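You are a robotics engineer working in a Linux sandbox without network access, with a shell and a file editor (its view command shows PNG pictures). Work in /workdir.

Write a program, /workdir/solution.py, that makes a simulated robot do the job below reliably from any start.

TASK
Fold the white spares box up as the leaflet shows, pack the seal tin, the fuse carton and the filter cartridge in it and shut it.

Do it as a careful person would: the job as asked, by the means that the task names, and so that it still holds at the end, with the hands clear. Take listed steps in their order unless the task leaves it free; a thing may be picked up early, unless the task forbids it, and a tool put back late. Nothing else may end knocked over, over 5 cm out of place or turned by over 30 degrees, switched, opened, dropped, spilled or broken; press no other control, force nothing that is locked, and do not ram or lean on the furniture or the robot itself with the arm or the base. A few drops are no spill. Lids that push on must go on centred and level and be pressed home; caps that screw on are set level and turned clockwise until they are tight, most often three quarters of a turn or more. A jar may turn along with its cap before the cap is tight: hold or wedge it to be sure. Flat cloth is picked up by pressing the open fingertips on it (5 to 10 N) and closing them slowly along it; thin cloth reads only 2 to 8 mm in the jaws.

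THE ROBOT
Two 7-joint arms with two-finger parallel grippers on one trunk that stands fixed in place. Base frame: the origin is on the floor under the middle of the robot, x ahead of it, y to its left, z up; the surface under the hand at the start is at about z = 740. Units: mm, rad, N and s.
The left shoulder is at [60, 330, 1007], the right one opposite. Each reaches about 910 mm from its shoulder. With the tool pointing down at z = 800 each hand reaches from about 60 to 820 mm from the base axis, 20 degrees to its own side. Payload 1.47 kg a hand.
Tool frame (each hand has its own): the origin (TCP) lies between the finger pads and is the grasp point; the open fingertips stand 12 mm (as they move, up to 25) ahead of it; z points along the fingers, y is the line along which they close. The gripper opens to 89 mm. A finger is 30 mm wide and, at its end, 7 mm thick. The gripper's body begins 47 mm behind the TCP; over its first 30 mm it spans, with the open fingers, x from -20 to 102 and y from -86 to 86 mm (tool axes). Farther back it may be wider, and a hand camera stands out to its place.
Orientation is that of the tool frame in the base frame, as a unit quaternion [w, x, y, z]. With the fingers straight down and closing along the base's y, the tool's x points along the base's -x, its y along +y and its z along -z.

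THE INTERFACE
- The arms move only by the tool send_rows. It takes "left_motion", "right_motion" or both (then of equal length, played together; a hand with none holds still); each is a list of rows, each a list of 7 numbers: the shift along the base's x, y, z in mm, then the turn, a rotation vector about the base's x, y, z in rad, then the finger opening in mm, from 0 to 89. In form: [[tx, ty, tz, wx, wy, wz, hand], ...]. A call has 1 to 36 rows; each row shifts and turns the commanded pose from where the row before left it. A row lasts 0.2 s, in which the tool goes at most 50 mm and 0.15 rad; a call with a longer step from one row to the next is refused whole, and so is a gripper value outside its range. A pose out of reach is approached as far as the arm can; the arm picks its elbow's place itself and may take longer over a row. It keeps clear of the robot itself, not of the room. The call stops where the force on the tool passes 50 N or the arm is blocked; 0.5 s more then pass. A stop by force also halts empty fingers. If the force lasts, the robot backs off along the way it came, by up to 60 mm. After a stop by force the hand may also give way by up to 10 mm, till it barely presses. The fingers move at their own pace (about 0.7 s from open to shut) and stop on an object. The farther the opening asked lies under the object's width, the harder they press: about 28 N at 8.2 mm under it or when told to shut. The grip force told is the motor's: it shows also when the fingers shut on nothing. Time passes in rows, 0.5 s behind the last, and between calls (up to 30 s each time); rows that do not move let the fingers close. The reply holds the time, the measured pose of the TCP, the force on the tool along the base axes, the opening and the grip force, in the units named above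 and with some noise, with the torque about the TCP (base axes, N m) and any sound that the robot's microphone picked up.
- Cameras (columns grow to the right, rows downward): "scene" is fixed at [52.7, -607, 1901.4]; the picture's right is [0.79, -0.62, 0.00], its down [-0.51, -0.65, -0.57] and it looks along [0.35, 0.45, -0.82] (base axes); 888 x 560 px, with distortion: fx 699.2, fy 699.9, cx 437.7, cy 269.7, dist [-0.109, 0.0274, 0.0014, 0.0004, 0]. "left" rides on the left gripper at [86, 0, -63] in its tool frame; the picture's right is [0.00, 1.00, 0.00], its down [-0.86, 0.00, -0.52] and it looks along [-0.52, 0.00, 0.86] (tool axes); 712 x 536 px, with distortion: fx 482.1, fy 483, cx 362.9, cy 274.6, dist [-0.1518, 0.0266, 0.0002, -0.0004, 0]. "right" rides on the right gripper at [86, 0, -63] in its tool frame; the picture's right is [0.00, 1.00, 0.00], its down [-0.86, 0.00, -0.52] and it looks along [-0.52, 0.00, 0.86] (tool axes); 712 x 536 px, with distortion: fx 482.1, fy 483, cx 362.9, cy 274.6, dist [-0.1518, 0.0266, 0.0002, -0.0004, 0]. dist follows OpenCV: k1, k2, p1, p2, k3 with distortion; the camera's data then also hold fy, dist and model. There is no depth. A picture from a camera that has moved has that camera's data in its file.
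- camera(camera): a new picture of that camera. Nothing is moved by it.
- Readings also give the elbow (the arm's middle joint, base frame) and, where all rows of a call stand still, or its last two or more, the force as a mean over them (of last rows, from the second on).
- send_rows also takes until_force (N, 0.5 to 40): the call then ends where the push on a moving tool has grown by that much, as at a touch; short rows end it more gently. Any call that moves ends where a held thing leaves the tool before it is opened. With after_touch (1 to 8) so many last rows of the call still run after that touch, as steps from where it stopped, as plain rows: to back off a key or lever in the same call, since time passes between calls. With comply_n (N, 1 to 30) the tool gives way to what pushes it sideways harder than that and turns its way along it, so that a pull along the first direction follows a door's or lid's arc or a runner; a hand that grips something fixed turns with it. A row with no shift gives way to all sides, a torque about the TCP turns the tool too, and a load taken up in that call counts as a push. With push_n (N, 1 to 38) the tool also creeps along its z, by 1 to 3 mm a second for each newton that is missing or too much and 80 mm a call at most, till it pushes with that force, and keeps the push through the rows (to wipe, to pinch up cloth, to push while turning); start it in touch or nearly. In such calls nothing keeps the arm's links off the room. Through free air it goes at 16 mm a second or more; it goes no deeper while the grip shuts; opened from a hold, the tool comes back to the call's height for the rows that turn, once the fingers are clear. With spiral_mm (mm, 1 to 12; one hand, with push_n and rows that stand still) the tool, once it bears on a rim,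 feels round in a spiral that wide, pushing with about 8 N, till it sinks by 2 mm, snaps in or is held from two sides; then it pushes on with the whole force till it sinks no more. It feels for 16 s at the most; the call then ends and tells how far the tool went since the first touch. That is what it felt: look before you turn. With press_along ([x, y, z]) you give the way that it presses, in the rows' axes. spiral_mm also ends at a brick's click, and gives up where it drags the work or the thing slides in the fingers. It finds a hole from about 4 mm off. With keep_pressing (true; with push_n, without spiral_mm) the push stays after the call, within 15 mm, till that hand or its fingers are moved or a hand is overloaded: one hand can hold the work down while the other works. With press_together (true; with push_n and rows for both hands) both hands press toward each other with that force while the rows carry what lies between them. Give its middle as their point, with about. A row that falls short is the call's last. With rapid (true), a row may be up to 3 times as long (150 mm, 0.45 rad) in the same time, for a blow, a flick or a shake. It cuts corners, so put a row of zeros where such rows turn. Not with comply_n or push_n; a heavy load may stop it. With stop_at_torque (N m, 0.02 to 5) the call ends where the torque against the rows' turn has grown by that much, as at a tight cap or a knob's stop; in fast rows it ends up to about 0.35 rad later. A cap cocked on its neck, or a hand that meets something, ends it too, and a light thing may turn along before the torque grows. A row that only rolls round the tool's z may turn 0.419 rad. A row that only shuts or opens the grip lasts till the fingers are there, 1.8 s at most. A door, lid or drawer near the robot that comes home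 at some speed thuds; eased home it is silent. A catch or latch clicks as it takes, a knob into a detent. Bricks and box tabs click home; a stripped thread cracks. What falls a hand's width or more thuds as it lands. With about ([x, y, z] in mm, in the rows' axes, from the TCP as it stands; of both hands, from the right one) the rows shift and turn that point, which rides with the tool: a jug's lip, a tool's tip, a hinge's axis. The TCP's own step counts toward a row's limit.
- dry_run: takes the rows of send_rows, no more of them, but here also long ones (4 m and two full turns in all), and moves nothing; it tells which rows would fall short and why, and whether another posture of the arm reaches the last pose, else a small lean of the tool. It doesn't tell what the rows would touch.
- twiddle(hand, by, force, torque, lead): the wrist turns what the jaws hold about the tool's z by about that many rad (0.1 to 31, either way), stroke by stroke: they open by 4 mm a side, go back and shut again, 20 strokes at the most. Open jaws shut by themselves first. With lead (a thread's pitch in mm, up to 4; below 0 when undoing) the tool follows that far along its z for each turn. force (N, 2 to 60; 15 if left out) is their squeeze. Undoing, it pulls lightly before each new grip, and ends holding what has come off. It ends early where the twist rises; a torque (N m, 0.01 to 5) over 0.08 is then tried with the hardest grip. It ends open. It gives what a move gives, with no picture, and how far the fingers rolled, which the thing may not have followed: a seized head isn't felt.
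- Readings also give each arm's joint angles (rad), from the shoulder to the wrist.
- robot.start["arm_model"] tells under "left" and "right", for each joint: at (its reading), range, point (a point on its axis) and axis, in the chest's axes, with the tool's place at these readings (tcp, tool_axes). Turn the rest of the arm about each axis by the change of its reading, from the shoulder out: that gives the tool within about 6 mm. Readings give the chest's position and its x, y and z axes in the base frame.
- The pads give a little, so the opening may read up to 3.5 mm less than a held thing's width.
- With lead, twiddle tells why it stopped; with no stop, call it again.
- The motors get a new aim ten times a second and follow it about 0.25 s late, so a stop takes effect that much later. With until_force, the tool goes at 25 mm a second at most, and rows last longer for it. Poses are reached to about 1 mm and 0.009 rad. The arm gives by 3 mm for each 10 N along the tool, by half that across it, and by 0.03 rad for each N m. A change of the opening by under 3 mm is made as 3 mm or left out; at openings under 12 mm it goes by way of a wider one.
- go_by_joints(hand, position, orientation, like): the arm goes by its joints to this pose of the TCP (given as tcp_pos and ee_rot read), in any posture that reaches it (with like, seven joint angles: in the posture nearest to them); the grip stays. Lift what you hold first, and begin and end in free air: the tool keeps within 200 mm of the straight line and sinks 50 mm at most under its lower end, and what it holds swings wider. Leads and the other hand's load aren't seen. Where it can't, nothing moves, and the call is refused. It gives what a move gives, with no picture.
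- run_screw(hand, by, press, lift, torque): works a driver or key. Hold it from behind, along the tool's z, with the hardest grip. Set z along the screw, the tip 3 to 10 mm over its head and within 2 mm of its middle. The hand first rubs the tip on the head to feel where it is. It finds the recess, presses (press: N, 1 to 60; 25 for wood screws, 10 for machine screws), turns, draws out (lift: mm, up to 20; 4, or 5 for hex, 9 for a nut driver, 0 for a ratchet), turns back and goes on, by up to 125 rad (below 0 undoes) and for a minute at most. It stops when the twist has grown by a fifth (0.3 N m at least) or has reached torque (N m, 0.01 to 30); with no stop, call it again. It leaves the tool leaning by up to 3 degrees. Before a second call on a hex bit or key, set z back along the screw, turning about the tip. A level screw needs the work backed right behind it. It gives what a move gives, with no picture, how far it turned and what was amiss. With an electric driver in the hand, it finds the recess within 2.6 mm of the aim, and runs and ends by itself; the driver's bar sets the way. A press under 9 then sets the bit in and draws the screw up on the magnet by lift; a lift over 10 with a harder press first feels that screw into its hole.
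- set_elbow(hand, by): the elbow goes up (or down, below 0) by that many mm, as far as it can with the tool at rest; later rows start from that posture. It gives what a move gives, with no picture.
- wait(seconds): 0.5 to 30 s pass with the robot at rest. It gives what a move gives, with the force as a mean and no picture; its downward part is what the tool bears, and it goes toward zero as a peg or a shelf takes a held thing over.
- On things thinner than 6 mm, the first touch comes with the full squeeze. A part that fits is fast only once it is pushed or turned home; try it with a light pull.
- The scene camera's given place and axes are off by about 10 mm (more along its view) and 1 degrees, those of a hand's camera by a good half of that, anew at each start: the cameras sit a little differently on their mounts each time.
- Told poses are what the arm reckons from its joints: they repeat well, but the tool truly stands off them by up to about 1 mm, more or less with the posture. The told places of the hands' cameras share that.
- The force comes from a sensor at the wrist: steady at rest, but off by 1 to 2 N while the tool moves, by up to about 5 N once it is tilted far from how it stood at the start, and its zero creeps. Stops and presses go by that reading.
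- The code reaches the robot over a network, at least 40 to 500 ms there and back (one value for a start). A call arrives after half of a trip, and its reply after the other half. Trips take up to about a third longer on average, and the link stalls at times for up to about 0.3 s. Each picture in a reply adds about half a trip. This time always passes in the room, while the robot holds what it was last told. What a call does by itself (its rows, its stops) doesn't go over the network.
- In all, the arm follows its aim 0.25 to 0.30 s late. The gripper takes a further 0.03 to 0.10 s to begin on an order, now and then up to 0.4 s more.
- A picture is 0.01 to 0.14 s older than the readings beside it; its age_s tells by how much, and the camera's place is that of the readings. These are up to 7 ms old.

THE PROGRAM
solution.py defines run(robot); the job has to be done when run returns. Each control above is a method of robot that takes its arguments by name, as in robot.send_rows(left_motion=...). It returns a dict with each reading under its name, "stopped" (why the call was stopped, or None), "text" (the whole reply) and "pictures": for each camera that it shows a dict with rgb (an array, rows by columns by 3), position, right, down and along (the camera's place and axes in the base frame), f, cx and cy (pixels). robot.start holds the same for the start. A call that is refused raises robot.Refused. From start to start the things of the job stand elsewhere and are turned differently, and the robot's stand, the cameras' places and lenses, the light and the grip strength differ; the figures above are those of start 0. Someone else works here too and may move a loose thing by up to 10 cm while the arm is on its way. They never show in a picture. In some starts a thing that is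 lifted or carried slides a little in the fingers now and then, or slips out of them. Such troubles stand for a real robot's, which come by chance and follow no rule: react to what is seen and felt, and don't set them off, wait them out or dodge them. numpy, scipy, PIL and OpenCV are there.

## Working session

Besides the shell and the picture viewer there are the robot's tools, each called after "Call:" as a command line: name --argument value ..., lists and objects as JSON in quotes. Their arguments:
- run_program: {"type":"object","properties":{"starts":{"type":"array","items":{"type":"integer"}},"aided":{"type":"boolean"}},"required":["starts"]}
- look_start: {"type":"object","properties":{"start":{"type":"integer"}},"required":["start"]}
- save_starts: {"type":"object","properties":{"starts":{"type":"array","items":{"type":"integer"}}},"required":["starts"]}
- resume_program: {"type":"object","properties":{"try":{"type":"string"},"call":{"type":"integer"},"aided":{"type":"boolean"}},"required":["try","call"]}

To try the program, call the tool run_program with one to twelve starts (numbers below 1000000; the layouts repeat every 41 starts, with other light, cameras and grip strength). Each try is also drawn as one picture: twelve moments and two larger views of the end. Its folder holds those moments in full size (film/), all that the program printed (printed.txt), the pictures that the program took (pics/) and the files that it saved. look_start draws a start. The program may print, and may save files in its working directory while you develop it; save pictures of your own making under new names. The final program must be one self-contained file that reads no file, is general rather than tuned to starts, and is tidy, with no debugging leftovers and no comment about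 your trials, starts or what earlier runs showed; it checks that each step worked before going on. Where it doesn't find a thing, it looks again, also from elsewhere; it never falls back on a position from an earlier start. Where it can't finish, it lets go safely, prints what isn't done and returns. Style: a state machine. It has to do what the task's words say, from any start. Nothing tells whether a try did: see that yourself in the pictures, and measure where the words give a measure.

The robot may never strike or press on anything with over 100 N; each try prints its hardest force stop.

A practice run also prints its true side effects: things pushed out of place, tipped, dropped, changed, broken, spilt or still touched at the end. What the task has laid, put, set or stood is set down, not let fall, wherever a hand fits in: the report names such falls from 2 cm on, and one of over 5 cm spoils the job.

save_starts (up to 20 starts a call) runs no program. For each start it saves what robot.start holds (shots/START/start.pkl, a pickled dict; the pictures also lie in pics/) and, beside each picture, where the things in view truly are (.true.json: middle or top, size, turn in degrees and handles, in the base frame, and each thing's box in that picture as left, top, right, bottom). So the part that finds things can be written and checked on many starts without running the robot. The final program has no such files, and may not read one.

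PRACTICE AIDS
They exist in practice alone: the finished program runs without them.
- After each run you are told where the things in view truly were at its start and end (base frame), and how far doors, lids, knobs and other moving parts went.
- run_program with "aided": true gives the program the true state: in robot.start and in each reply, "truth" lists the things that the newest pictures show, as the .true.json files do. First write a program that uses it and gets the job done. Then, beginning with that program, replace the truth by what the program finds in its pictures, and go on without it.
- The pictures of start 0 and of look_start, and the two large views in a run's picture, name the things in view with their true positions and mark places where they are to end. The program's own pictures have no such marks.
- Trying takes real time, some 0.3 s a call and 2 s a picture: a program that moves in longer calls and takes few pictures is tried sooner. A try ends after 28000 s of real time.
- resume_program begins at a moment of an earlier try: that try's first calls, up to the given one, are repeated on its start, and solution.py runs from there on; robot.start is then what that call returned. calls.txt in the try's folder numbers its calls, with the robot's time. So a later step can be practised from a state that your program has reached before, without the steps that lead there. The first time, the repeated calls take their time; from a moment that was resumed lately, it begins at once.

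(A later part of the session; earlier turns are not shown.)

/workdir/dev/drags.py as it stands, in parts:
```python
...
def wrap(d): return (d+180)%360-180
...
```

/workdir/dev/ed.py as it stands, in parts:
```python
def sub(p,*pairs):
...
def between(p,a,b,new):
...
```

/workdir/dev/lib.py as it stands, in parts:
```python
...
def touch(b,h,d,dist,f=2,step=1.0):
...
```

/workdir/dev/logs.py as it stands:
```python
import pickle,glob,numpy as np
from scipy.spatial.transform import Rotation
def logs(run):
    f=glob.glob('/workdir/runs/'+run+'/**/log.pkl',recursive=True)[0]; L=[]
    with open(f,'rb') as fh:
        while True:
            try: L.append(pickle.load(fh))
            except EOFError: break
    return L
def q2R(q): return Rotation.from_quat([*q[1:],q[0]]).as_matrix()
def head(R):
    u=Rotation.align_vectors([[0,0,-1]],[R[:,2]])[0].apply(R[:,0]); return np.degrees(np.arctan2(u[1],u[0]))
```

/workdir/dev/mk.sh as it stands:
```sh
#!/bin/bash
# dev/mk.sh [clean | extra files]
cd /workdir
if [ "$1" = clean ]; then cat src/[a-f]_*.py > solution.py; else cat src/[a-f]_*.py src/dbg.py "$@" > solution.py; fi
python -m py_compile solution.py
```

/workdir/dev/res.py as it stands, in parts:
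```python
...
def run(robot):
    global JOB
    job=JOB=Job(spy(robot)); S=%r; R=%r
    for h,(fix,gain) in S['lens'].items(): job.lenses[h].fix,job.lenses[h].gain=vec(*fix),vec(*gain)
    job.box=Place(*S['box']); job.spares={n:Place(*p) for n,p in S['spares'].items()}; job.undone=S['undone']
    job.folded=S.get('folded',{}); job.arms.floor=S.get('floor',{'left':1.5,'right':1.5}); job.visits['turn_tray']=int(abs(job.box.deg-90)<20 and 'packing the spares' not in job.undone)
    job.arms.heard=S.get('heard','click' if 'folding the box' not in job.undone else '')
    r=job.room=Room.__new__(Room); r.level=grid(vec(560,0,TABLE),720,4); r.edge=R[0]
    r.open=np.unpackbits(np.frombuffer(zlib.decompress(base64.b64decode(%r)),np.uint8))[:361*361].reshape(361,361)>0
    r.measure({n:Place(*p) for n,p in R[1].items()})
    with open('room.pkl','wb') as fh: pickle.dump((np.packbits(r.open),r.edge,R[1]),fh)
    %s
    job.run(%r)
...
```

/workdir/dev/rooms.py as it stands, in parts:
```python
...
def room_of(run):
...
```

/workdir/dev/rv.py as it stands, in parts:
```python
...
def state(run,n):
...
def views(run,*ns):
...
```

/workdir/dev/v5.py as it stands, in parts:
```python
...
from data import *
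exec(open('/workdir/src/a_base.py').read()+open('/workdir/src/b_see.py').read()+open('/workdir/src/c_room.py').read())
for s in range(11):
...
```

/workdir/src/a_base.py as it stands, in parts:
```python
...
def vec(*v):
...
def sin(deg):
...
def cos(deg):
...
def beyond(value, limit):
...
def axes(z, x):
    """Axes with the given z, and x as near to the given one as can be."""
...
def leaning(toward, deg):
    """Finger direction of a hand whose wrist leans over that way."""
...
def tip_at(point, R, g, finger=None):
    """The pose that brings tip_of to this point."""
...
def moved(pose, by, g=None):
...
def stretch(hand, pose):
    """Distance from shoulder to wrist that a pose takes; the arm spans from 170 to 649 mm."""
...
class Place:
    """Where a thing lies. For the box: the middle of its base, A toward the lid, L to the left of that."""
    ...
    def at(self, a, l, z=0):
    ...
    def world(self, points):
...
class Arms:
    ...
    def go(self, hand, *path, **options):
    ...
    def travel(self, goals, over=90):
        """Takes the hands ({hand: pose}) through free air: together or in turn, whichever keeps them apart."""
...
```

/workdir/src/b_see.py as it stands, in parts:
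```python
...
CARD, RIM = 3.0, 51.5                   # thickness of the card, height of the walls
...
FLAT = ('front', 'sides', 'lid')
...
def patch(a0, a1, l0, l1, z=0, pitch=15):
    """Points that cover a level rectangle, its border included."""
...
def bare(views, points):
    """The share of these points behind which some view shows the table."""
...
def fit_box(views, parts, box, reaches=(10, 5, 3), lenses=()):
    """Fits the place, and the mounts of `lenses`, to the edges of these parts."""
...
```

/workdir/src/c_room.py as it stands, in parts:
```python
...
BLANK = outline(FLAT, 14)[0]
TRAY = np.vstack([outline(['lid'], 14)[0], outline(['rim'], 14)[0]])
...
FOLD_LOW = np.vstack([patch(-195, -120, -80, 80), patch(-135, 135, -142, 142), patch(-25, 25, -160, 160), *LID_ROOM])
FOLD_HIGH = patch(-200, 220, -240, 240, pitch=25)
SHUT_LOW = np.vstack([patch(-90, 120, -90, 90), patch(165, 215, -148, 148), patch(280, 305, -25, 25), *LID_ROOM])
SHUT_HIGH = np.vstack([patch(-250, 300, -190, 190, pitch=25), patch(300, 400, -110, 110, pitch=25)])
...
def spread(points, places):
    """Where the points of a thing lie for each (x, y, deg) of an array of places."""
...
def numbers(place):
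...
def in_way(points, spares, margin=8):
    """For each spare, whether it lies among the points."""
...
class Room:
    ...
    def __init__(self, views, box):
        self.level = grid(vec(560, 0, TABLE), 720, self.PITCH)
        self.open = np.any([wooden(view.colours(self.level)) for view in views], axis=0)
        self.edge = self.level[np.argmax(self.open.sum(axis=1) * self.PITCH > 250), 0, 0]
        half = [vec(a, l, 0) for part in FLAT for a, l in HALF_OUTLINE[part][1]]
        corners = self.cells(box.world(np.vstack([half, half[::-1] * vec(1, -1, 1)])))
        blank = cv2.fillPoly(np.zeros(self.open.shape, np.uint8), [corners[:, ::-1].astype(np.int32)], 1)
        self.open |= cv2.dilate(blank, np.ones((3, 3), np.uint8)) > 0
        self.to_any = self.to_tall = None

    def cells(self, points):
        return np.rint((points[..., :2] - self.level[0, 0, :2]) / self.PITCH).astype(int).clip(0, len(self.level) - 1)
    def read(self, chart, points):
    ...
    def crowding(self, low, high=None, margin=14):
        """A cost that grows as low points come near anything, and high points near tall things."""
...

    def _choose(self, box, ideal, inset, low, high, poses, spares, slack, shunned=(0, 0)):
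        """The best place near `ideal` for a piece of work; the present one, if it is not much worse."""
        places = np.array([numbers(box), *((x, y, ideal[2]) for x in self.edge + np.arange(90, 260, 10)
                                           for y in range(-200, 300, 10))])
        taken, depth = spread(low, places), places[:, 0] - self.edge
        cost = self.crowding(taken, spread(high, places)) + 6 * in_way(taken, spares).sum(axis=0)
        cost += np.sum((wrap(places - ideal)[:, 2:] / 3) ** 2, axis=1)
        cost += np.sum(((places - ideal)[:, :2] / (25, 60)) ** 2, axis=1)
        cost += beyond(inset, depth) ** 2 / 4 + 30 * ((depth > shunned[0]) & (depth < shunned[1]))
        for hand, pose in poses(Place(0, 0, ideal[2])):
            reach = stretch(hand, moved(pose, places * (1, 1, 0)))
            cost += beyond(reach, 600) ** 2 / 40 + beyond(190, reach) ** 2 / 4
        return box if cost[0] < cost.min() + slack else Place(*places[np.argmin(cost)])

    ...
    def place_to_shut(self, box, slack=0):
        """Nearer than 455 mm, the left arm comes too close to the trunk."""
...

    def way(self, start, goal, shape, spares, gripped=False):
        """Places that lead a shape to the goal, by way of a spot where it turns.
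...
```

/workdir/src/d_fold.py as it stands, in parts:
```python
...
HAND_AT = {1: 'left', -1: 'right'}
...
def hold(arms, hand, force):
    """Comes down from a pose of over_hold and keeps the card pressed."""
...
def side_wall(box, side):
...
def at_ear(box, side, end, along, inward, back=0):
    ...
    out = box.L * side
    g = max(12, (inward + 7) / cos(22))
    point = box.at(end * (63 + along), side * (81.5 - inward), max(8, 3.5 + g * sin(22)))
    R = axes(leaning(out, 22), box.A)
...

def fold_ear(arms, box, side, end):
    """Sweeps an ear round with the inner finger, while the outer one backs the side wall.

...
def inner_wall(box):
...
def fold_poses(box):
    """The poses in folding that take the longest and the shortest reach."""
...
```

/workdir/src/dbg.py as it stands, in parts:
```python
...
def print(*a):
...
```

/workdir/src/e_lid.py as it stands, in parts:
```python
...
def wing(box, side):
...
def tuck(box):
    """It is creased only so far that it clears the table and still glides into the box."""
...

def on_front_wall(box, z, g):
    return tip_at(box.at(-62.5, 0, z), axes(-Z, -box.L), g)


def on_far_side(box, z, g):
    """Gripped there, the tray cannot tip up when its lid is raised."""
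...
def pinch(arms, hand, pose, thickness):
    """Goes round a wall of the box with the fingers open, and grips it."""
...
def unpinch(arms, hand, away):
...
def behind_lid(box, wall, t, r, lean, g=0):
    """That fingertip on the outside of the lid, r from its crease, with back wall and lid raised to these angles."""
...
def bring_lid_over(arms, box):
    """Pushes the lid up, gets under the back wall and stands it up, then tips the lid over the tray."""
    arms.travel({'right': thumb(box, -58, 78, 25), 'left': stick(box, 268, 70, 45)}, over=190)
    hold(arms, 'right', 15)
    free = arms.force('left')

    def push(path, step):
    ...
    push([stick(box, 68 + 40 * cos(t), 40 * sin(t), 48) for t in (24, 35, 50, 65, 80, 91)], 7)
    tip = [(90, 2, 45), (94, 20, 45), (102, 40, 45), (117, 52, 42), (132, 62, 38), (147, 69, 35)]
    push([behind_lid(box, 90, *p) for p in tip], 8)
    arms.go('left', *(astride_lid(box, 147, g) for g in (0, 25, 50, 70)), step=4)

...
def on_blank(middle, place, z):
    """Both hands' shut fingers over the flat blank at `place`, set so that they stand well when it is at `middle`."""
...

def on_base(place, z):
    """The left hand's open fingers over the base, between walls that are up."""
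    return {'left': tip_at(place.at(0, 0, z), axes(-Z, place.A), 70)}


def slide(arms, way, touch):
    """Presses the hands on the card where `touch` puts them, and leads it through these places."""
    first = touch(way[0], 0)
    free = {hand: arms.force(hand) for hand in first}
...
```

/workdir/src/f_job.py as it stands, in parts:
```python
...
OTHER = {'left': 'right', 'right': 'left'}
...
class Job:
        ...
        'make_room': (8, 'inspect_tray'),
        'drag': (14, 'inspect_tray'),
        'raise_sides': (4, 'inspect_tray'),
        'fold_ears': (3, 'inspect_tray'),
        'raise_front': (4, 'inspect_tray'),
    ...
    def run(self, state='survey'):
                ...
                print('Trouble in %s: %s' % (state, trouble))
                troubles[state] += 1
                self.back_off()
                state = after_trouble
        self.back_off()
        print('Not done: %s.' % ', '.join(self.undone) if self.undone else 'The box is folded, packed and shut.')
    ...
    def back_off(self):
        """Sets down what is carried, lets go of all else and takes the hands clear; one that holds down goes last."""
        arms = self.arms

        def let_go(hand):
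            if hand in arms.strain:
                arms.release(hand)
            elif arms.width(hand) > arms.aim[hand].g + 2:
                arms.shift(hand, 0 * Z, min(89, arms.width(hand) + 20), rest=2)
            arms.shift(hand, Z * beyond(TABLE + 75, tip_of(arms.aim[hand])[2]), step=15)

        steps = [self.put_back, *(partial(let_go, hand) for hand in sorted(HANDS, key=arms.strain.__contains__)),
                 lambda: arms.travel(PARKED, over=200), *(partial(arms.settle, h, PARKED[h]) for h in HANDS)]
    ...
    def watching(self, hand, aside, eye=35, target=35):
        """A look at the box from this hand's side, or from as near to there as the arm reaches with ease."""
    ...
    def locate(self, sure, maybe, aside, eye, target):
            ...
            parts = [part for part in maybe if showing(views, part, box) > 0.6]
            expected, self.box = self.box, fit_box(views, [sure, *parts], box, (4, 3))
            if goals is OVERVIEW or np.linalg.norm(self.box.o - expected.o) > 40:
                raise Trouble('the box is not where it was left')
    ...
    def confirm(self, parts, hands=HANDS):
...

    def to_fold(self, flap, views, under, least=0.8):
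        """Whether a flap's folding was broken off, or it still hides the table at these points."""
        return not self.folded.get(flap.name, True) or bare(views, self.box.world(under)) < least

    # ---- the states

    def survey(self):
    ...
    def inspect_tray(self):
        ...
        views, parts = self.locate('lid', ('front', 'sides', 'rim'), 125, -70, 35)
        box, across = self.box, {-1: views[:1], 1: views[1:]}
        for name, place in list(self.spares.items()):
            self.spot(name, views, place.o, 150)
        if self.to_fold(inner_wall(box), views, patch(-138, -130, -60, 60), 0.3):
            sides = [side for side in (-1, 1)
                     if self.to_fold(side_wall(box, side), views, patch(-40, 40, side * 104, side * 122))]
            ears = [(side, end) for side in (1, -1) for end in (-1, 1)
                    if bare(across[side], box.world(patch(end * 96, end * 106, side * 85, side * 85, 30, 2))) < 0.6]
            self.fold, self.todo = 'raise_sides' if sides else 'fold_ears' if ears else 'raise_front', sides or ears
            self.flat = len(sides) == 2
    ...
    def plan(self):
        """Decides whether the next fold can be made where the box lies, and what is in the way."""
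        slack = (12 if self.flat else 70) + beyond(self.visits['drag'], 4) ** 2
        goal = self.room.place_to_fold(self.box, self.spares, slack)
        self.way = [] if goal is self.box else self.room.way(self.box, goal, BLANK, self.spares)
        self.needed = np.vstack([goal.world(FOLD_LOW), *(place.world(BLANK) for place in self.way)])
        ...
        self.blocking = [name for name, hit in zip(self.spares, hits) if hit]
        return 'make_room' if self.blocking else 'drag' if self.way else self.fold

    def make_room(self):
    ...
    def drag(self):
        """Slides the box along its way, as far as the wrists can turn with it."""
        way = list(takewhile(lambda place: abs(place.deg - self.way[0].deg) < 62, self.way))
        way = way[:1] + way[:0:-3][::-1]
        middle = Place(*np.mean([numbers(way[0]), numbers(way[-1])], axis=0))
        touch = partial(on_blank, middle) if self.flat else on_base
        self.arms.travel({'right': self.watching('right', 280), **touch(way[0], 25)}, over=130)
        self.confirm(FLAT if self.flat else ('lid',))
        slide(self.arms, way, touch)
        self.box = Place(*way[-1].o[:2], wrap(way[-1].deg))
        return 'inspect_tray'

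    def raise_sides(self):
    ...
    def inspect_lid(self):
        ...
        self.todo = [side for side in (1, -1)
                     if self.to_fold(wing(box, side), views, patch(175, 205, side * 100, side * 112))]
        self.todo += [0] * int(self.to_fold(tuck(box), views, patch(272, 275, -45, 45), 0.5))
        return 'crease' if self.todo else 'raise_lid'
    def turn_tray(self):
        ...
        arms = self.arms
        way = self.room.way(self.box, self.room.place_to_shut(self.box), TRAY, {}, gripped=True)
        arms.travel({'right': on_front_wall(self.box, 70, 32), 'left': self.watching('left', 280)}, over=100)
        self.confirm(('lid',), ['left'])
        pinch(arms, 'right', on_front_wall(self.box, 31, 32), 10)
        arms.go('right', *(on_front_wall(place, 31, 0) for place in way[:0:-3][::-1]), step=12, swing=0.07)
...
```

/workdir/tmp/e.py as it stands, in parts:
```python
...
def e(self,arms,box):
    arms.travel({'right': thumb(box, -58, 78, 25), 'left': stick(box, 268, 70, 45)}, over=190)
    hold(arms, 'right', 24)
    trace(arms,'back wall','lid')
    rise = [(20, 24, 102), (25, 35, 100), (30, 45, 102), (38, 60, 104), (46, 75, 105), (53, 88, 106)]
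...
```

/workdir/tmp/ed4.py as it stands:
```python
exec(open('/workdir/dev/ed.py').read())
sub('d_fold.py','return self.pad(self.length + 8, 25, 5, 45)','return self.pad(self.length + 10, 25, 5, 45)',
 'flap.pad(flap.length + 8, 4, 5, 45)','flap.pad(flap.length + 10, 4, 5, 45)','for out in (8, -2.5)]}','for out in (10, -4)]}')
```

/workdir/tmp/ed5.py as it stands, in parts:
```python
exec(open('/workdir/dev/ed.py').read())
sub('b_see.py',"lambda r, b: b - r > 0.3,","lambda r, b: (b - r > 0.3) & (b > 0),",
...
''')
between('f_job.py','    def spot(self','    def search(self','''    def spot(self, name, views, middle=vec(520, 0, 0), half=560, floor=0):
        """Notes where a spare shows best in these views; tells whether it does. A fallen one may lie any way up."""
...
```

```bash
cd /workdir; cp -r src old/src_102; cat dev/ed.py; cat > tmp/ed1.py <<'EOF'
exec(open('/workdir/dev/ed.py').read())
sub('e_lid.py',"""    hold(arms, 'right', 15)
""","""    hold(arms, 'right', 24)
""",
'''    """Pushes the lid up, gets under the back wall and stands it up, then tips the lid over the tray."""
''','''    """Pushes the lid up, gets under the back wall and stands it up, then tips the lid over the tray.

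    While it bends the lid, the finger slides down on it: sliding up, it would lift the tray by friction.
    """
''',
"""    tip = [(90, 2, 45), (94, 20, 45), (102, 40, 45), (117, 52, 42), (132, 62, 38), (147, 69, 35)]
    push([behind_lid(box, 90, *p) for p in tip], 8)
""","""    climb = [(86, 88, 10, 45), (80, 84, 45, 45), (76, 84, 90, 45)]
    bend = [(100, 88, 45), (110, 84, 45), (120, 80, 42), (132, 75, 38), (147, 69, 35)]
    push([*(behind_lid(box, *p) for p in climb), *(behind_lid(box, 90, *p) for p in bend)], 8)
""",
'''def on_front_wall(box, z, g):
    return tip_at(box.at(-62.5, 0, z), axes(-Z, -box.L), g)


''','',
'''def on_base(place, z):
    """The left hand's open fingers over the base, between walls that are up."""
    return {'left': tip_at(place.at(0, 0, z), axes(-Z, place.A), 70)}


def slide(arms, way, touch):
    """Presses the hands on the card where `touch` puts them, and leads it through these places."""
''','''def on_side_wall(side, box, z, g):
    return tip_at(box.at(0, side * 89, z), axes(leaning(box.L * side, 14), box.A), g)


def on_front_wall(box, z, g):
    return tip_at(box.at(-62.5, 0, z), axes(-Z, -box.L), g)


def slide(arms, way, touch):
    """Presses the hands on the card where `touch` puts them, and leads it through these places."""
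''')
sub('d_fold.py',"    g = max(12, (inward + 7) / cos(22))\n","    g = max(12, (inward + np.interp(along, [-22, 0], [7, 11])) / cos(22))\n")
sub('f_job.py',
"""        'drag': (14, 'inspect_tray'),
""","""        'drag': (14, 'inspect_tray'),
        'pull': (4, 'inspect_tray'),
""",
"""            expected, self.box = self.box, fit_box(views, [sure, *parts], box, (4, 3))
""","""            unfolded = ['front'] * ('inner wall' not in self.folded)
            expected, self.box = self.box, fit_box(views, sorted({sure, *parts, *unfolded}), box, (4, 3))
""",
"""                    if bare(across[side], box.world(patch(end * 96, end * 106, side * 85, side * 85, 30, 2))) < 0.6]
""","""                    if self.to_fold((side, end), across[side], patch(end * 96, end * 106, side * 85, side * 85, 30, 2), 0.6)]
""",
"""        return not self.folded.get(flap.name, True) or""","""        return not self.folded.get(name, True) or""",
"def to_fold(self, flap, views,","def to_fold(self, name, views,",
"self.to_fold(inner_wall(box), views","self.to_fold('inner wall', views",
"self.to_fold(side_wall(box, side), views","self.to_fold(side_wall(box, side).name, views",
"self.to_fold(wing(box, side), views","self.to_fold(wing(box, side).name, views",
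"self.to_fold(tuck(box), views","self.to_fold('tuck', views",
"""                fold_ear(arms, box, side, end)
""","""                self.folded[side, end] = False
                fold_ear(arms, box, side, end)
                self.folded[side, end] = True
""",
"""        slack = (12 if self.flat else 70) + beyond(self.visits['drag'], 4) ** 2
""","""        slack = (12 if self.flat else 20) + beyond(self.visits['drag'], 4) ** 2 + 15 * self.visits['pull']
""",
"self.room.way(self.box, goal, BLANK, self.spares)","self.room.way(self.box, goal, BLANK, self.spares, not self.flat)",
"""        return 'make_room' if self.blocking else 'drag' if self.way else self.fold
""","""        if self.blocking:
            return 'make_room'
        return self.fold if not self.way else 'drag' if self.flat else 'pull'
""",
'''        """Slides the box along its way, as far as the wrists can turn with it."""
''','''        """Slides the flat blank along its way, as far as the wrists can turn with it."""
''',
"""        touch = partial(on_blank, middle) if self.flat else on_base
        self.arms.travel({'right': self.watching('right', 280), **touch(way[0], 25)}, over=130)
        self.confirm(FLAT if self.flat else ('lid',))
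        slide(self.arms, way, touch)
        self.box = Place(*way[-1].o[:2], wrap(way[-1].deg))
        return 'inspect_tray'
""","""        self.arms.travel(on_blank(middle, way[0], 25), over=130)
        self.confirm(FLAT)
        slide(self.arms, way, partial(on_blank, middle))
        self.box = Place(*way[-1].o[:2], wrap(way[-1].deg))
        return 'inspect_tray'

    def pull(self):
        \"\"\"Brings a box that has strayed in folding back by a side that is up.\"\"\"
        side = 1 if self.folded.get('left side') else -1
        self.lead(HAND_AT[side], partial(on_side_wall, side), self.way, CARD, 50)
        return 'inspect_tray'
""",
"""        arms = self.arms
        way = self.room.way(self.box, self.room.place_to_shut(self.box), TRAY, {}, gripped=True)
        arms.travel({'right': on_front_wall(self.box, 70, 32), 'left': self.watching('left', 280)}, over=100)
        self.confirm(('lid',), ['left'])
        pinch(arms, 'right', on_front_wall(self.box, 31, 32), 10)
        arms.go('right', *(on_front_wall(place, 31, 0) for place in way[:0:-3][::-1]), step=12, swing=0.07)
        unpinch(arms, 'right', Z * 40)
        self.box = way[-1]
        return 'inspect_lid'
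""","""        way = self.room.way(self.box, self.room.place_to_shut(self.box), TRAY, {}, gripped=True)
        self.lead('right', on_front_wall, way, 10, 32)
        return 'inspect_lid'
""",
"""    # ---- the states
""","""    def lead(self, hand, on_wall, way, thickness, g):
        \"\"\"Grips a wall of that thickness, from the opening g, and leads the box through these places.\"\"\"
        arms = self.arms
        arms.travel({hand: on_wall(self.box, 70, g), OTHER[hand]: self.watching(OTHER[hand], 280)}, over=100)
        self.confirm(('lid',), [OTHER[hand]])
        pinch(arms, hand, on_wall(self.box, 31, g), thickness)
        arms.go(hand, *(on_wall(place, 31, 0) for place in way[:0:-3][::-1]), step=12, swing=0.07)
        unpinch(arms, hand, Z * 40)
        self.box = way[-1]

    # ---- the states
""")
EOF
python tmp/ed1.py && python dev/res.py 102_start842 120 inspect_tray "job.folded[1,-1]=False" && awk 'length>120' src/[a-f]*.py
```

```text
def sub(p,*pairs):
    p='/workdir/src/'+p; s=open(p).read()
    for a,b in zip(pairs[::2],pairs[1::2]):
        assert s.count(a)==1,(p,a,s.count(a)); s=s.replace(a,b)
    open(p,'w').write(s)
def between(p,a,b,new):
    p='/workdir/src/'+p; s=open(p).read()
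    assert s.count(a)==1,(p,a,s.count(a))
    i=s.index(a); j=s.index(b,i+1) if b else len(s)
    open(p,'w').write(s[:i]+new+s[j:])
                st=[fr.name for fr in traceback.extract_stack()[:-1] if fr.filename.endswith('solution.py') and fr.name not in('run','send','follow','go','w','<lambda>','<listcomp>','note')]
                d={k:v for k,v in r.items() if k not in('pictures','text')}; d['stack']=st; d['box']=numbers(JOB.box) if JOB.box else None
                if why and 'as much as was asked' not in why and 'left the tool' not in why: print('   STOP #%d'%_calls[0],why[:90],st[-3:])
    s=['%s=%.0f'%(''.join(w[0] for w in n.split()[3:]).upper() if len(n.split())>4 else n.split()[3],t['now']) for n,t in sorted(T.items()) if 'now' in t and abs(t['now'])>=1 and n.startswith('white')]
            if b and self.box and name.startswith(('inspect','survey')): e='err %.0f,%.0f,%.1f'%(*(self.box.o[:2]-b['centre'][:2]),wrap(self.box.deg-b['yaw']-90))
            print('%s #%d t%.0f %s'%(name,_calls[0],self.arms.read['time_s'],e),' '.join(x for x in a if x not in _prev)); _prev[:]=a
            with open('state_%03d.pkl'%_calls[0],'wb') as fh: pickle.dump(dict(lens={h:(l.fix,l.gain) for h,l in self.lenses.items()},box=self.box and numbers(self.box),spares={n:numbers(p) for n,p in self.spares.items()},undone=self.undone,fallen=self.fallen,folded=self.folded,floor=self.arms.floor,heard=self.arms.heard),fh)
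                with open('room.pkl','wb') as fh: pickle.dump((np.packbits(self.room.open),self.room.edge,{n:numbers(p) for n,p in self.spares.items()}),fh)
                    if self.to_fold((side, end), across[side], patch(end * 96, end * 106, side * 85, side * 85, 30, 2), 0.6)]
```

Call:
resume_program --try "102_start842" --call 120 --aided true

```text
start 842: the program ran to its end; ended at 655 s after 161 calls; force stops 1, the hardest at 50 N; side effects: none; picture: runs/104_start842/film.png
truly, at the start (base frame, mm): white spares box middle [522.0, 235.0, 741.0], turned -76.0 degrees; seal tin middle [445.0, 22.0, 750.0], turned 89.0 degrees; white spares box inside top [523.0, 235.0, 743.0], turned -76.0 degrees; fuse carton middle [370.0, 33.0, 750.0], turned -85.0 degrees; filter cartridge middle [557.0, 28.0, 750.0], turned -153.0 degrees; white spares box left front ear middle [406.0, 316.0, 741.0], turned to -0.0 degrees (shut 90.0, open 0.0); white spares box inner wall middle [376.0, 198.0, 741.0], turned to -0.0 degrees (shut 90.0, open 0.0); white spares box wall top middle [404.0, 205.0, 741.0], turned to -0.0 degrees (shut 90.0, open 0.0); white spares box front wall middle [432.0, 212.0, 741.0], turned to -0.0 degrees (shut 90.0, open 0.0); white spares box right front ear middle [458.0, 109.0, 741.0], turned to -0.0 degrees (shut 90.0, open 0.0); white spares box left side middle [495.0, 339.0, 741.0], turned to -0.0 degrees (shut 90.0, open 0.0); white spares box right side middle [548.0, 131.0, 741.0], turned to -0.0 degrees (shut 90.0, open 0.0); box leaflet middle [831.0, -119.0, 873.0], turned -89.0 degrees; worn seal middle [472.0, 488.0, 745.0], turned 90.0 degrees; white spares box left back ear middle [585.0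, 361.0, 741.0], turned to 0.0 degrees (shut 90.0, open 0.0); white spares box back wall middle [611.0, 257.0, 741.0], turned to -0.0 degrees (shut 90.0, open 0.0)
truly, at the end (base frame, mm): white spares box middle [454.0, 223.0, 741.0], turned -91.0 degrees; seal tin middle [445.0, 22.0, 750.0], turned 89.0 degrees; white spares box inside top [455.0, 223.0, 743.0], turned -91.0 degrees; fuse carton middle [370.0, 33.0, 750.0], turned -85.0 degrees; filter cartridge middle [557.0, 28.0, 750.0], turned -153.0 degrees; grease tub middle [282.0, -420.0, 764.0], turned -90.0 degrees; white spares box inner wall middle [345.0, 224.0, 806.0], turned to 8.3 degrees (shut 90.0, open 0.0); white spares box left front ear middle [387.0, 281.0, 772.0], turned to 82.7 degrees (shut 90.0, open 0.0); white spares box left side middle [455.0, 309.0, 767.0], turned to 80.0 degrees (shut 90.0, open 0.0); oil bottle middle [282.0, -568.0, 785.0], turned -90.0 degrees; care caddy middle [462.0, -545.0, 750.0], turned -90.0 degrees; worn seal middle [472.0, 488.0, 745.0], turned 90.0 degrees; white spares box wall top middle [347.0, 224.0, 778.0], turned to 38.5 degrees (shut 90.0, open 0.0); white spares box left back ear middle [521.0, 280.0, 772.0], turned to 83.8 degrees (shut 90.0, open 0.0); white spares box front wall middle [367.0, 224.0, 758.0], turned to 39.8 degrees (shut 90.0, open 0.0); worn seal middle [562.0, 488.0, 745.0], turned 90.0 degrees
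truly, parts that move: white spares box left front ear turns from 90 (shut) to 0 (open) degrees: -0 at the start, -24.6 to 155.1 on the way, 82.7 at the end; white spares box inner wall turns from 90 (shut) to 0 (open) degrees: -0 at the start, -0 to 21.6 on the way, 8.3 at the end; white spares box wall top turns from 90 (shut) to 0 (open) degrees: -0 at the start, -0 to 80 on the way, 38.5 at the end; white spares box front wall turns from 90 (shut) to 0 (open) degrees: -0 at the start, -0.1 to 86.2 on the way, 39.8 at the end; white spares box right front ear turns from 90 (shut) to 0 (open) degrees: -0 at the start, -21.6 to 156 on the way, 85.6 at the end; white spares box left side turns from 90 (shut) to 0 (open) degrees: -0 at the start, -0 to 146 on the way, 80 at the end; white spares box right side turns from 90 (shut) to 0 (open) degrees: -0 at the start, -0.1 to 145 on the way, 78.8 at the end; white spares box left back ear turns from 90 (shut) to 0 (open) degrees: 0 at the start, -24.6 to 163.3 on the way, 83.8 at the end
Not done: folding the box, packing the spares, shutting the lid.
```

```bash
cd /workdir; cat runs/104_start842/dbg.txt | cut -c1-190
```

```text
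inspect_tray #5 t274 err 1,-0,0.3 LFE=63 LS=67 RBE=-9 RFE=-9 RS=78 @496,212,-24
plan #5 t274  
pull #12 t294  LBE=-10 LFE=62 LS=76 @452,221,0
inspect_tray #17 t302 err 2,-0,0.3 
plan #17 t302  
fold_ears #50 t391  LBE=86 LFE=83 LS=80 RBE=86 RFE=86 RS=79 @454,222,0
inspect_tray #57 t403 err 0,-1,0.4 
plan #57 t403  
raise_front #82 t463  FW=42 IW=8 LS=78 RS=78 WT=39 @456,222,0
inspect_tray #88 t473 err 1,-2,1.1 FW=41 @454,223,-1
plan #88 t473  
roll_front #95 t492  FW=40 LBE=84 LFE=88 LS=92 RBE=84 RFE=88 RS=92
Trouble in roll_front: the right hand cannot reach there
inspect_tray #105 t515 err 1,-2,1.1 LBE=86 LFE=83 LS=80 RBE=86 RFE=86 RS=79
plan #105 t515  
roll_front #112 t534  LBE=83 LFE=88 LS=92 RBE=83 RFE=88 RS=92
Trouble in roll_front: the right hand cannot reach there
inspect_tray #122 t557 err 0,-4,1.4 LBE=84 LFE=83 LS=80 RBE=85 RFE=86 RS=79
plan #122 t557  
roll_front #129 t576  LBE=82 LFE=88 LS=92 RBE=84 RFE=88 RS=92
Trouble in roll_front: the right hand cannot reach there
inspect_tray #139 t600 err 1,-2,1.2 LBE=84 LFE=83 LS=80 RBE=86 RFE=86 RS=79
plan #139 t600  
roll_front #146 t618  LBE=82 LFE=88 LS=92 RBE=84 RFE=88 RS=92 WT=38
Trouble in roll_front: the right hand cannot reach there
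inspect_tray #156 t643 err 1,-2,1.2 LBE=84 LFE=83 LS=80 RBE=86 RFE=86 RS=79
plan #156 t643  
Giving up at roll_front.
Not done: folding the box, packing the spares, shutting the lid.
```

```bash
cd /workdir; python dev/log.py 104_start842 89 96 both | cut -c1-260; cat > tmp/v.py <<'EOF'
exec(open('/workdir/dev/rv.py').read())
for n,name,kw,r in logs('104_start842'):
    if n in (90,91,94,95): print(n,name,{k:v for k,v in r.items() if 'reach' in k or 'right_joint' in k or 'elbow' in k}, r['stack'])
EOF
python tmp/v.py; cat dev/rooms.py
```

```text
89 t480 reach_round.travel |l 68,0,180 f=0,1,0 w88.7 |r -179,-25,105 f=-1,1,0 w60.3   | 
90 t482 reach_round.settle |l 68,0,180 f=0,1,0 w88.7 |r -180,-25,105 f=-1,1,0 w60.3   | 
91 t484 roll_front.reach_round |l 68,-1,80 f=-0,1,0 w88.7 |r -180,-25,105 f=-1,1,0 w60.3   | 
93 t486 roll_front.hold_sides |l 68,-1,60 f=0,1,0 w88.7 |r -180,-25,105 f=-1,1,0 w60.3   | 
94 t489 roll_front.hold_sides |l 69,-0,42 f=-0,0,6 w73.1 |r -180,-25,105 f=-1,1,0 w60.3   | FW=40 LBE=84 LFE=88 LS=91 RBE=84 RFE=88 RS=92
95 t492 roll_front.roll_inner_wall |l 69,-1,42 f=0,0,5 w73.1 |r -168,-25,51 f=-1,1,0 w60.3   | LS=92
96 t493 let_go.shift |l 67,0,72 f=0,1,0 w71.6 |r -168,-25,51 f=-1,1,0 w60.3   | LBE=86 LFE=83 LS=80 RBE=86 RFE=86 RS=79
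90 go_by_joints {'left_elbow': [195.9, 351.1, 1271.1], 'right_joint angles': [-1.234, -0.482, 2.428, 1.888, 0.087, 0.796, -0.367], 'right_elbow': [36.0, -157.0, 1248.0]} ['roll_front', 'reach_round', 'settle']
91 send_rows {'left_elbow': [230.1, 359.0, 1249.0], 'right_joint angles': [-1.234, -0.482, 2.426, 1.888, 0.087, 0.798, -0.367], 'right_elbow': [36.0, -157.0, 1248.0]} ['roll_front', 'reach_round']
94 send_rows {'left_elbow': [244.9, 365.0, 1237.0], 'right_joint angles': [-1.234, -0.482, 2.426, 1.888, 0.087, 0.798, -0.367], 'right_elbow': [36.0, -157.0, 1248.0]} ['roll_front', 'hold_sides']
95 send_rows {'left_elbow': [246.1, 365.1, 1237.2], 'right_joint angles': [-1.196, -0.614, 2.409, 1.944, 0.056, 0.621, -0.286], 'right_elbow': [19.1, -129.9, 1224.1], 'right hand out of reach, approached as far as the arm can': 'row 6 (row 6: the arm would meet the other arm; short by 6.0 mm and 0.052 rad)'} ['roll_front', 'roll_inner_wall']
exec(open('/workdir/dev/rv.py').read())
import os
def room_of(run):
    R=pickle.load(open('/workdir/runs/%s/room.pkl'%run,'rb'))
    r=Room.__new__(Room); r.level=grid(vec(560,0,TABLE),720,4); r.edge=R[1]
    r.open=np.unpackbits(R[0])[:361*361].reshape(361,361)>0
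    sp={n:Place(*p) for n,p in R[2].items()}; r.measure(sp); return r,sp
if __name__=='__main__':
    ims=[]
    for run in ('073_start12','073_start1','073_start20'):
        r,sp=room_of(run); s=state(run,20); b=Place(*s['box'])
        f=r.place_to_fold(b,sp,12); g=r.place_to_shut(f); print(run,r.edge,numbers(b),numbers(f),numbers(g))
        im=np.dstack([r.open*120+(r.to_tall<0)*100,r.open*120,r.open*120+(r.to_any<0)*100]).astype(np.uint8)
        for P,c in((f.world(FOLD_LOW),(0,255,0)),(g.world(SHUT_HIGH),(255,255,0))):
            C=r.cells(P); im[C[:,0],C[:,1]]=c
        ims.append(im[::-1,::-1][60:300])
    save(ims,3,1.4)
```

```bash
cd /workdir; cat > tmp/v.py <<'EOF'
exec(open('/workdir/dev/rv.py').read())
rows=[]
for d in sorted(glob.glob('/workdir/runs/*/log.pkl')):
    run=d.split('/')[-2]
    if int(run[:3])<73: continue
    seen={}
    for n,name,kw,r in logs(run):
        st=r['stack']
        for s in ('raise_sides','fold_ears','raise_front','roll_front'):
            if s in st[:2] and r['box'] is not None:
                e=seen.setdefault(s,[r['box'],[]])
                for k,v in r.items():
                    if 'out of reach' in k: e[1].append((k[:5],st[-1],v[-70:]))
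    if 'roll_front' in seen:
        b=seen['roll_front'][0]; rows.append((b[1],b[0],b[2],run,[(s,e[1][:1]) for s,e in seen.items() if e[1]]))
for y,x,d,run,bad in sorted(rows):
    if bad or y>125 or y<0: print('%.0f,%.0f,%.0f'%(x,y,d),run,bad)
print(len(rows))
EOF
python tmp/v.py
```

```text
545,112,7 076_start14 [('roll_front', [('left ', 'travel', 'row 17 (row 17: the arm is stretched; short by 11.0 mm and 0.035 rad)')])]
506,125,-3 101_start830 []
459,127,-2 101_start832 []
506,128,-3 076_start10 []
502,132,-2 090_start65 []
509,132,-0 094_start602 []
509,134,-0 088_start28 []
512,136,-1 090_start28 []
493,140,1 091_start130 []
495,140,1 101_start827 []
515,142,-1 075_start1 []
451,147,0 102_start838 []
450,147,2 086_start18 []
506,147,-6 073_start3 []
494,148,1 076_start7 []
450,150,6 091_start123 []
452,151,6 101_start820 []
449,151,6 073_start0 []
451,159,-1 090_start43 []
454,160,-2 101_start822 []
447,160,2 086_start17 []
450,161,2 094_start673 []
448,161,1 090_start17 []
493,161,1 094_start745 []
448,162,-1 094_start617 []
498,162,-12 086_start19 [('raise_front', [('right', 'raise_front_wall', '(row 7: the arm would meet the other arm; short by 6.0 mm and 0.0 rad)')])]
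503,162,1 086_start25 []
499,164,-12 090_start60 []
503,166,-13 102_start839 [('raise_front', [('right', 'raise_front_wall', 'row 7: the arm would meet the other arm; short by 12.0 mm and 0.0 rad)')])]
454,171,-2 076_start8 []
451,174,-1 101_start828 []
450,180,0 102_start843 []
458,181,2 091_start473 []
447,183,-0 086_start23 []
455,221,0 104_start842 [('roll_front', [('right', 'roll_inner_wall', 'ow 6: the arm would meet the other arm; short by 6.0 mm and 0.052 rad)')])]
452,223,-14 102_start842 [('roll_front', [('right', 'travel', 'ow 15: the arm would meet the other arm; short by 14.0 mm and 0.0 rad)')])]
86
```

```bash
cd /workdir; cat > tmp/v.py <<'EOF'
exec(open('/workdir/dev/rooms.py').read().split("if __name__")[0])
best={}
for d in sorted(glob.glob('/workdir/runs/*/room.pkl')):
    run=d.split('/')[-2]
    if os.path.exists('/workdir/runs/%s/state_013.pkl'%run) and 'survey' in open('/workdir/runs/%s/dbg.txt'%run).read(): best[int(run.split('start')[1])%41]=run
print(best)
pickle.dump(best,open('/workdir/tmp/layouts.pkl','wb'))
for k,run in sorted(best.items()):
    r,sp=room_of(run); b=Place(*state(run,13)['box'])
    out=[]
    for ymax in (300,165):
      for degs in ((0,),(0,8)):
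        ideal=vec(max(r.edge + 200, 440), np.clip(b.o[1], 40, 120), 0)
        places=np.array([(x,y,d) for d in degs for x in r.edge+np.arange(90,260,10) for y in range(-200,300,10)])
        taken,depth=spread(FOLD_LOW,places),places[:,0]-r.edge
        c0=r.crowding(taken,spread(FOLD_HIGH,places)); nsp=in_way(taken,sp).sum(axis=0)
        cost=c0+6*nsp+np.sum((wrap(places-ideal)[:,2:]/3)**2,axis=1)+np.sum(((places-ideal)[:,:2]/(25,60))**2,axis=1)
        cost+=beyond(145,depth)**2/4+30*((depth>156)&(depth<186))
        for hand,pose in fold_poses(Place(0,0,0)):
            reach=stretch(hand,moved(pose,places*(1,1,0))); cost+=beyond(reach,600)**2/40+beyond(190,reach)**2/4
        cost+=beyond(places[:,1]-150*sin(places[:,2]),ymax)**2/10
        i=np.argmin(cost); out.append('%.0f,%.0f,%.0f c%.0f cr%.0f n%d'%(*places[i],cost[i],c0[i],nsp[i]))
    print(k,'edge',r.edge,' | '.join(out))
EOF
python tmp/v.py
```

```text
{0: '101_start820', 1: '101_start821', 2: '101_start822', 4: '101_start824', 3: '101_start823', 5: '101_start702', 20: '102_start840', 22: '102_start842', 10: '101_start830', 14: '102_start834', 15: '102_start835', 6: '101_start826', 7: '101_start827', 8: '101_start828', 18: '102_start838', 19: '102_start839', 21: '102_start841', 23: '102_start843', 24: '102_start844', 25: '086_start25', 26: '088_start26', 27: '088_start27', 28: '094_start602', 29: '090_start29', 17: '094_start673'}
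0 edge 256.0 446,140,0 c0 cr0 n0 | 446,140,0 c0 cr0 n0 | 446,140,0 c0 cr0 n0 | 446,140,0 c0 cr0 n0
1 edge 304.0 494,120,0 c0 cr0 n0 | 494,120,0 c0 cr0 n0 | 494,120,0 c0 cr0 n0 | 494,120,0 c0 cr0 n0
2 edge 256.0 446,150,0 c0 cr0 n0 | 446,150,0 c0 cr0 n0 | 446,150,0 c0 cr0 n0 | 446,150,0 c0 cr0 n0
3 edge 352.0 502,120,0 c10 cr0 n1 | 502,120,0 c10 cr0 n1 | 502,120,0 c10 cr0 n1 | 502,120,0 c10 cr0 n1
4 edge 304.0 494,110,0 c0 cr0 n0 | 494,110,0 c0 cr0 n0 | 494,110,0 c0 cr0 n0 | 494,110,0 c0 cr0 n0
5 edge 304.0 494,100,0 c0 cr0 n0 | 494,100,0 c0 cr0 n0 | 494,100,0 c0 cr0 n0 | 494,100,0 c0 cr0 n0
6 edge 304.0 494,120,0 c3 cr3 n0 | 494,120,0 c3 cr3 n0 | 494,120,0 c3 cr3 n0 | 494,120,0 c3 cr3 n0
7 edge 304.0 494,140,0 c3 cr3 n0 | 494,140,0 c3 cr3 n0 | 494,140,0 c3 cr3 n0 | 494,140,0 c3 cr3 n0
8 edge 256.0 446,170,0 c23 cr16 n1 | 446,180,8 c21 cr7 n1 | 446,170,0 c25 cr16 n1 | 446,180,8 c21 cr7 n1
10 edge 304.0 494,120,0 c0 cr0 n0 | 494,120,0 c0 cr0 n0 | 494,120,0 c0 cr0 n0 | 494,120,0 c0 cr0 n0
14 edge 400.0 540,110,0 c21 cr0 n0 | 540,110,0 c21 cr0 n0 | 540,110,0 c21 cr0 n0 | 540,110,0 c21 cr0 n0
15 edge 256.0 446,60,0 c0 cr0 n0 | 446,60,0 c0 cr0 n0 | 446,60,0 c0 cr0 n0 | 446,60,0 c0 cr0 n0
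17 edge 256.0 446,160,0 c2 cr1 n0 | 446,160,0 c2 cr1 n0 | 446,160,0 c2 cr1 n0 | 446,160,0 c2 cr1 n0
18 edge 252.0 442,140,0 c0 cr0 n0 | 442,140,0 c0 cr0 n0 | 442,140,0 c0 cr0 n0 | 442,140,0 c0 cr0 n0
19 edge 352.0 492,130,0 c24 cr6 n1 | 492,130,0 c24 cr6 n1 | 492,130,0 c24 cr6 n1 | 492,130,0 c24 cr6 n1
20 edge 304.0 504,130,0 c0 cr0 n0 | 504,130,0 c0 cr0 n0 | 504,130,0 c0 cr0 n0 | 504,130,0 c0 cr0 n0
21 edge 256.0 446,100,0 c16 cr16 n0 | 446,130,8 c13 cr6 n0 | 446,100,0 c16 cr16 n0 | 446,130,8 c13 cr6 n0
22 edge 304.0 454,220,0 c22 cr0 n0 | 454,220,0 c22 cr0 n0 | 444,170,0 c33 cr0 n3 | 454,190,8 c26 cr0 n2
23 edge 304.0 444,180,0 c35 cr22 n0 | 444,180,0 c35 cr22 n0 | 444,170,0 c44 cr23 n1 | 444,170,0 c44 cr23 n1
24 edge 304.0 494,110,0 c0 cr0 n0 | 494,110,0 c0 cr0 n0 | 494,110,0 c0 cr0 n0 | 494,110,0 c0 cr0 n0
25 edge 352.0 502,150,0 c11 cr1 n1 | 502,150,0 c11 cr1 n1 | 502,150,0 c11 cr1 n1 | 502,150,0 c11 cr1 n1
26 edge 352.0 502,60,0 c4 cr0 n0 | 502,60,0 c4 cr0 n0 | 502,60,0 c4 cr0 n0 | 502,60,0 c4 cr0 n0
27 edge 304.0 504,100,0 c0 cr0 n0 | 504,100,0 c0 cr0 n0 | 504,100,0 c0 cr0 n0 | 504,100,0 c0 cr0 n0
28 edge 356.0 506,130,0 c5 cr1 n0 | 506,130,0 c5 cr1 n0 | 506,130,0 c5 cr1 n0 | 506,130,0 c5 cr1 n0
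29 edge 304.0 454,120,0 c4 cr0 n0 | 454,120,0 c4 cr0 n0 | 454,120,0 c4 cr0 n0 | 454,120,0 c4 cr0 n0
```

```bash
cd /workdir; cat > tmp/ed1.py <<'EOF'
exec(open('/workdir/dev/ed.py').read())
between('c_room.py',"    def _choose(","    def way(",'''    def _choose(self, box, ideal, drawback, low, high, poses, spares, slack):
        """The best place near `ideal` for a piece of work; the present one, if it is not much worse."""
        places = np.array([numbers(box), *((x, y, ideal[2]) for x in self.edge + np.arange(90, 260, 10)
                                           for y in range(-200, 300, 10))])
        taken = spread(low, places)
        cost = self.crowding(taken, spread(high, places)) + 6 * in_way(taken, spares).sum(axis=0) + drawback(*places.T)
        cost += np.sum((wrap(places - ideal)[:, 2:] / 3) ** 2, axis=1)
        cost += np.sum(((places - ideal)[:, :2] / (25, 60)) ** 2, axis=1)
        cost += 15 * sum(np.linalg.norm(places - numbers(place), axis=1) < 35 for place in self.awkward)
        for hand, pose in poses(Place(0, 0, ideal[2])):
            reach = stretch(hand, moved(pose, places * (1, 1, 0)))
            cost += beyond(reach, 600) ** 2 / 40 + beyond(190, reach) ** 2 / 4
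        return box if cost[0] < cost.min() + slack else Place(*places[np.argmin(cost)])

    def place_to_fold(self, box, spares, slack):
        def drawback(x, y, deg):
            """A finger hooks on the table's edge if the blank ends just there; far to the left, the arms meet."""
            depth = x - self.edge
            return beyond(145, depth) ** 2 / 4 + 30 * (abs(depth - 171) < 15) + beyond(y - 150 * sin(deg), 165) ** 2 / 10

        ideal = vec(max(self.edge + 200, 440), np.clip(box.o[1], 40, 120), 0)
        return self._choose(box, ideal, drawback, FOLD_LOW, FOLD_HIGH, fold_poses, spares, slack)

    def place_to_shut(self, box, slack=0):
        def drawback(x, _y, _deg):
            """Nearer than 455 mm, the left arm comes too close to the trunk."""
            return beyond(max(self.edge + 150, 455), x) ** 2 / 4

        return self._choose(box, vec(465, 20, 90), drawback, SHUT_LOW, SHUT_HIGH, shut_poses, {}, slack)

''')
sub('c_room.py',"""        self.to_any = self.to_tall = None
""","""        self.to_any = self.to_tall = None
        self.awkward = []               # places of the box where a hand has fallen short
""","            return beyond(145, depth) ** 2 / 4 + 30 * (abs(depth - 171) < 15) + beyond(y - 150 * sin(deg), 165) ** 2 / 10",
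"            return beyond(145, depth) ** 2 / 4 + 30 * (abs(depth - 171) < 15) + beyond(left, 165) ** 2 / 10",
"            depth = x - self.edge\n","            depth, left = x - self.edge, y - 150 * sin(deg)\n")
sub('f_job.py',"""                troubles[state] += 1
""","""                troubles[state] += 1
                if state in (self.fold, 'crease') and isinstance(trouble, (OutOfReach, self.robot.Refused)):
                    self.room.awkward.append(self.box)
""",
"""                    if self.to_fold((side, end), across[side], patch(end * 96, end * 106, side * 85, side * 85, 30, 2), 0.6)]
""","""                    if self.to_fold((side, end), across[side], unfolded_ear * (end, side, 1), 0.6)]
""",
"""        box, across = self.box, {-1: views[:1], 1: views[1:]}
""","""        box, across, unfolded_ear = self.box, {-1: views[:1], 1: views[1:]}, patch(96, 106, 85, 85, 30, 2)
""",
"""12 if self.flat else 20) + beyond(self.visits['drag'], 4) ** 2 + 15 * self.visits['pull']""",
"""12 if self.flat else 20) + beyond(self.visits['drag'], 4) ** 2 + 5 * self.visits['pull'] ** 2""")
EOF
python tmp/ed1.py && sed -i 's/r.edge=R\[0\]/r.edge=R[0]; r.awkward=[]/' dev/res.py && sed -i 's/r.edge=R\[1\]/r.edge=R[1]; r.awkward=[]/' dev/rooms.py && dev/mk.sh && awk 'length>120' src/[a-f]_*.py
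```

```text
(no output)
```

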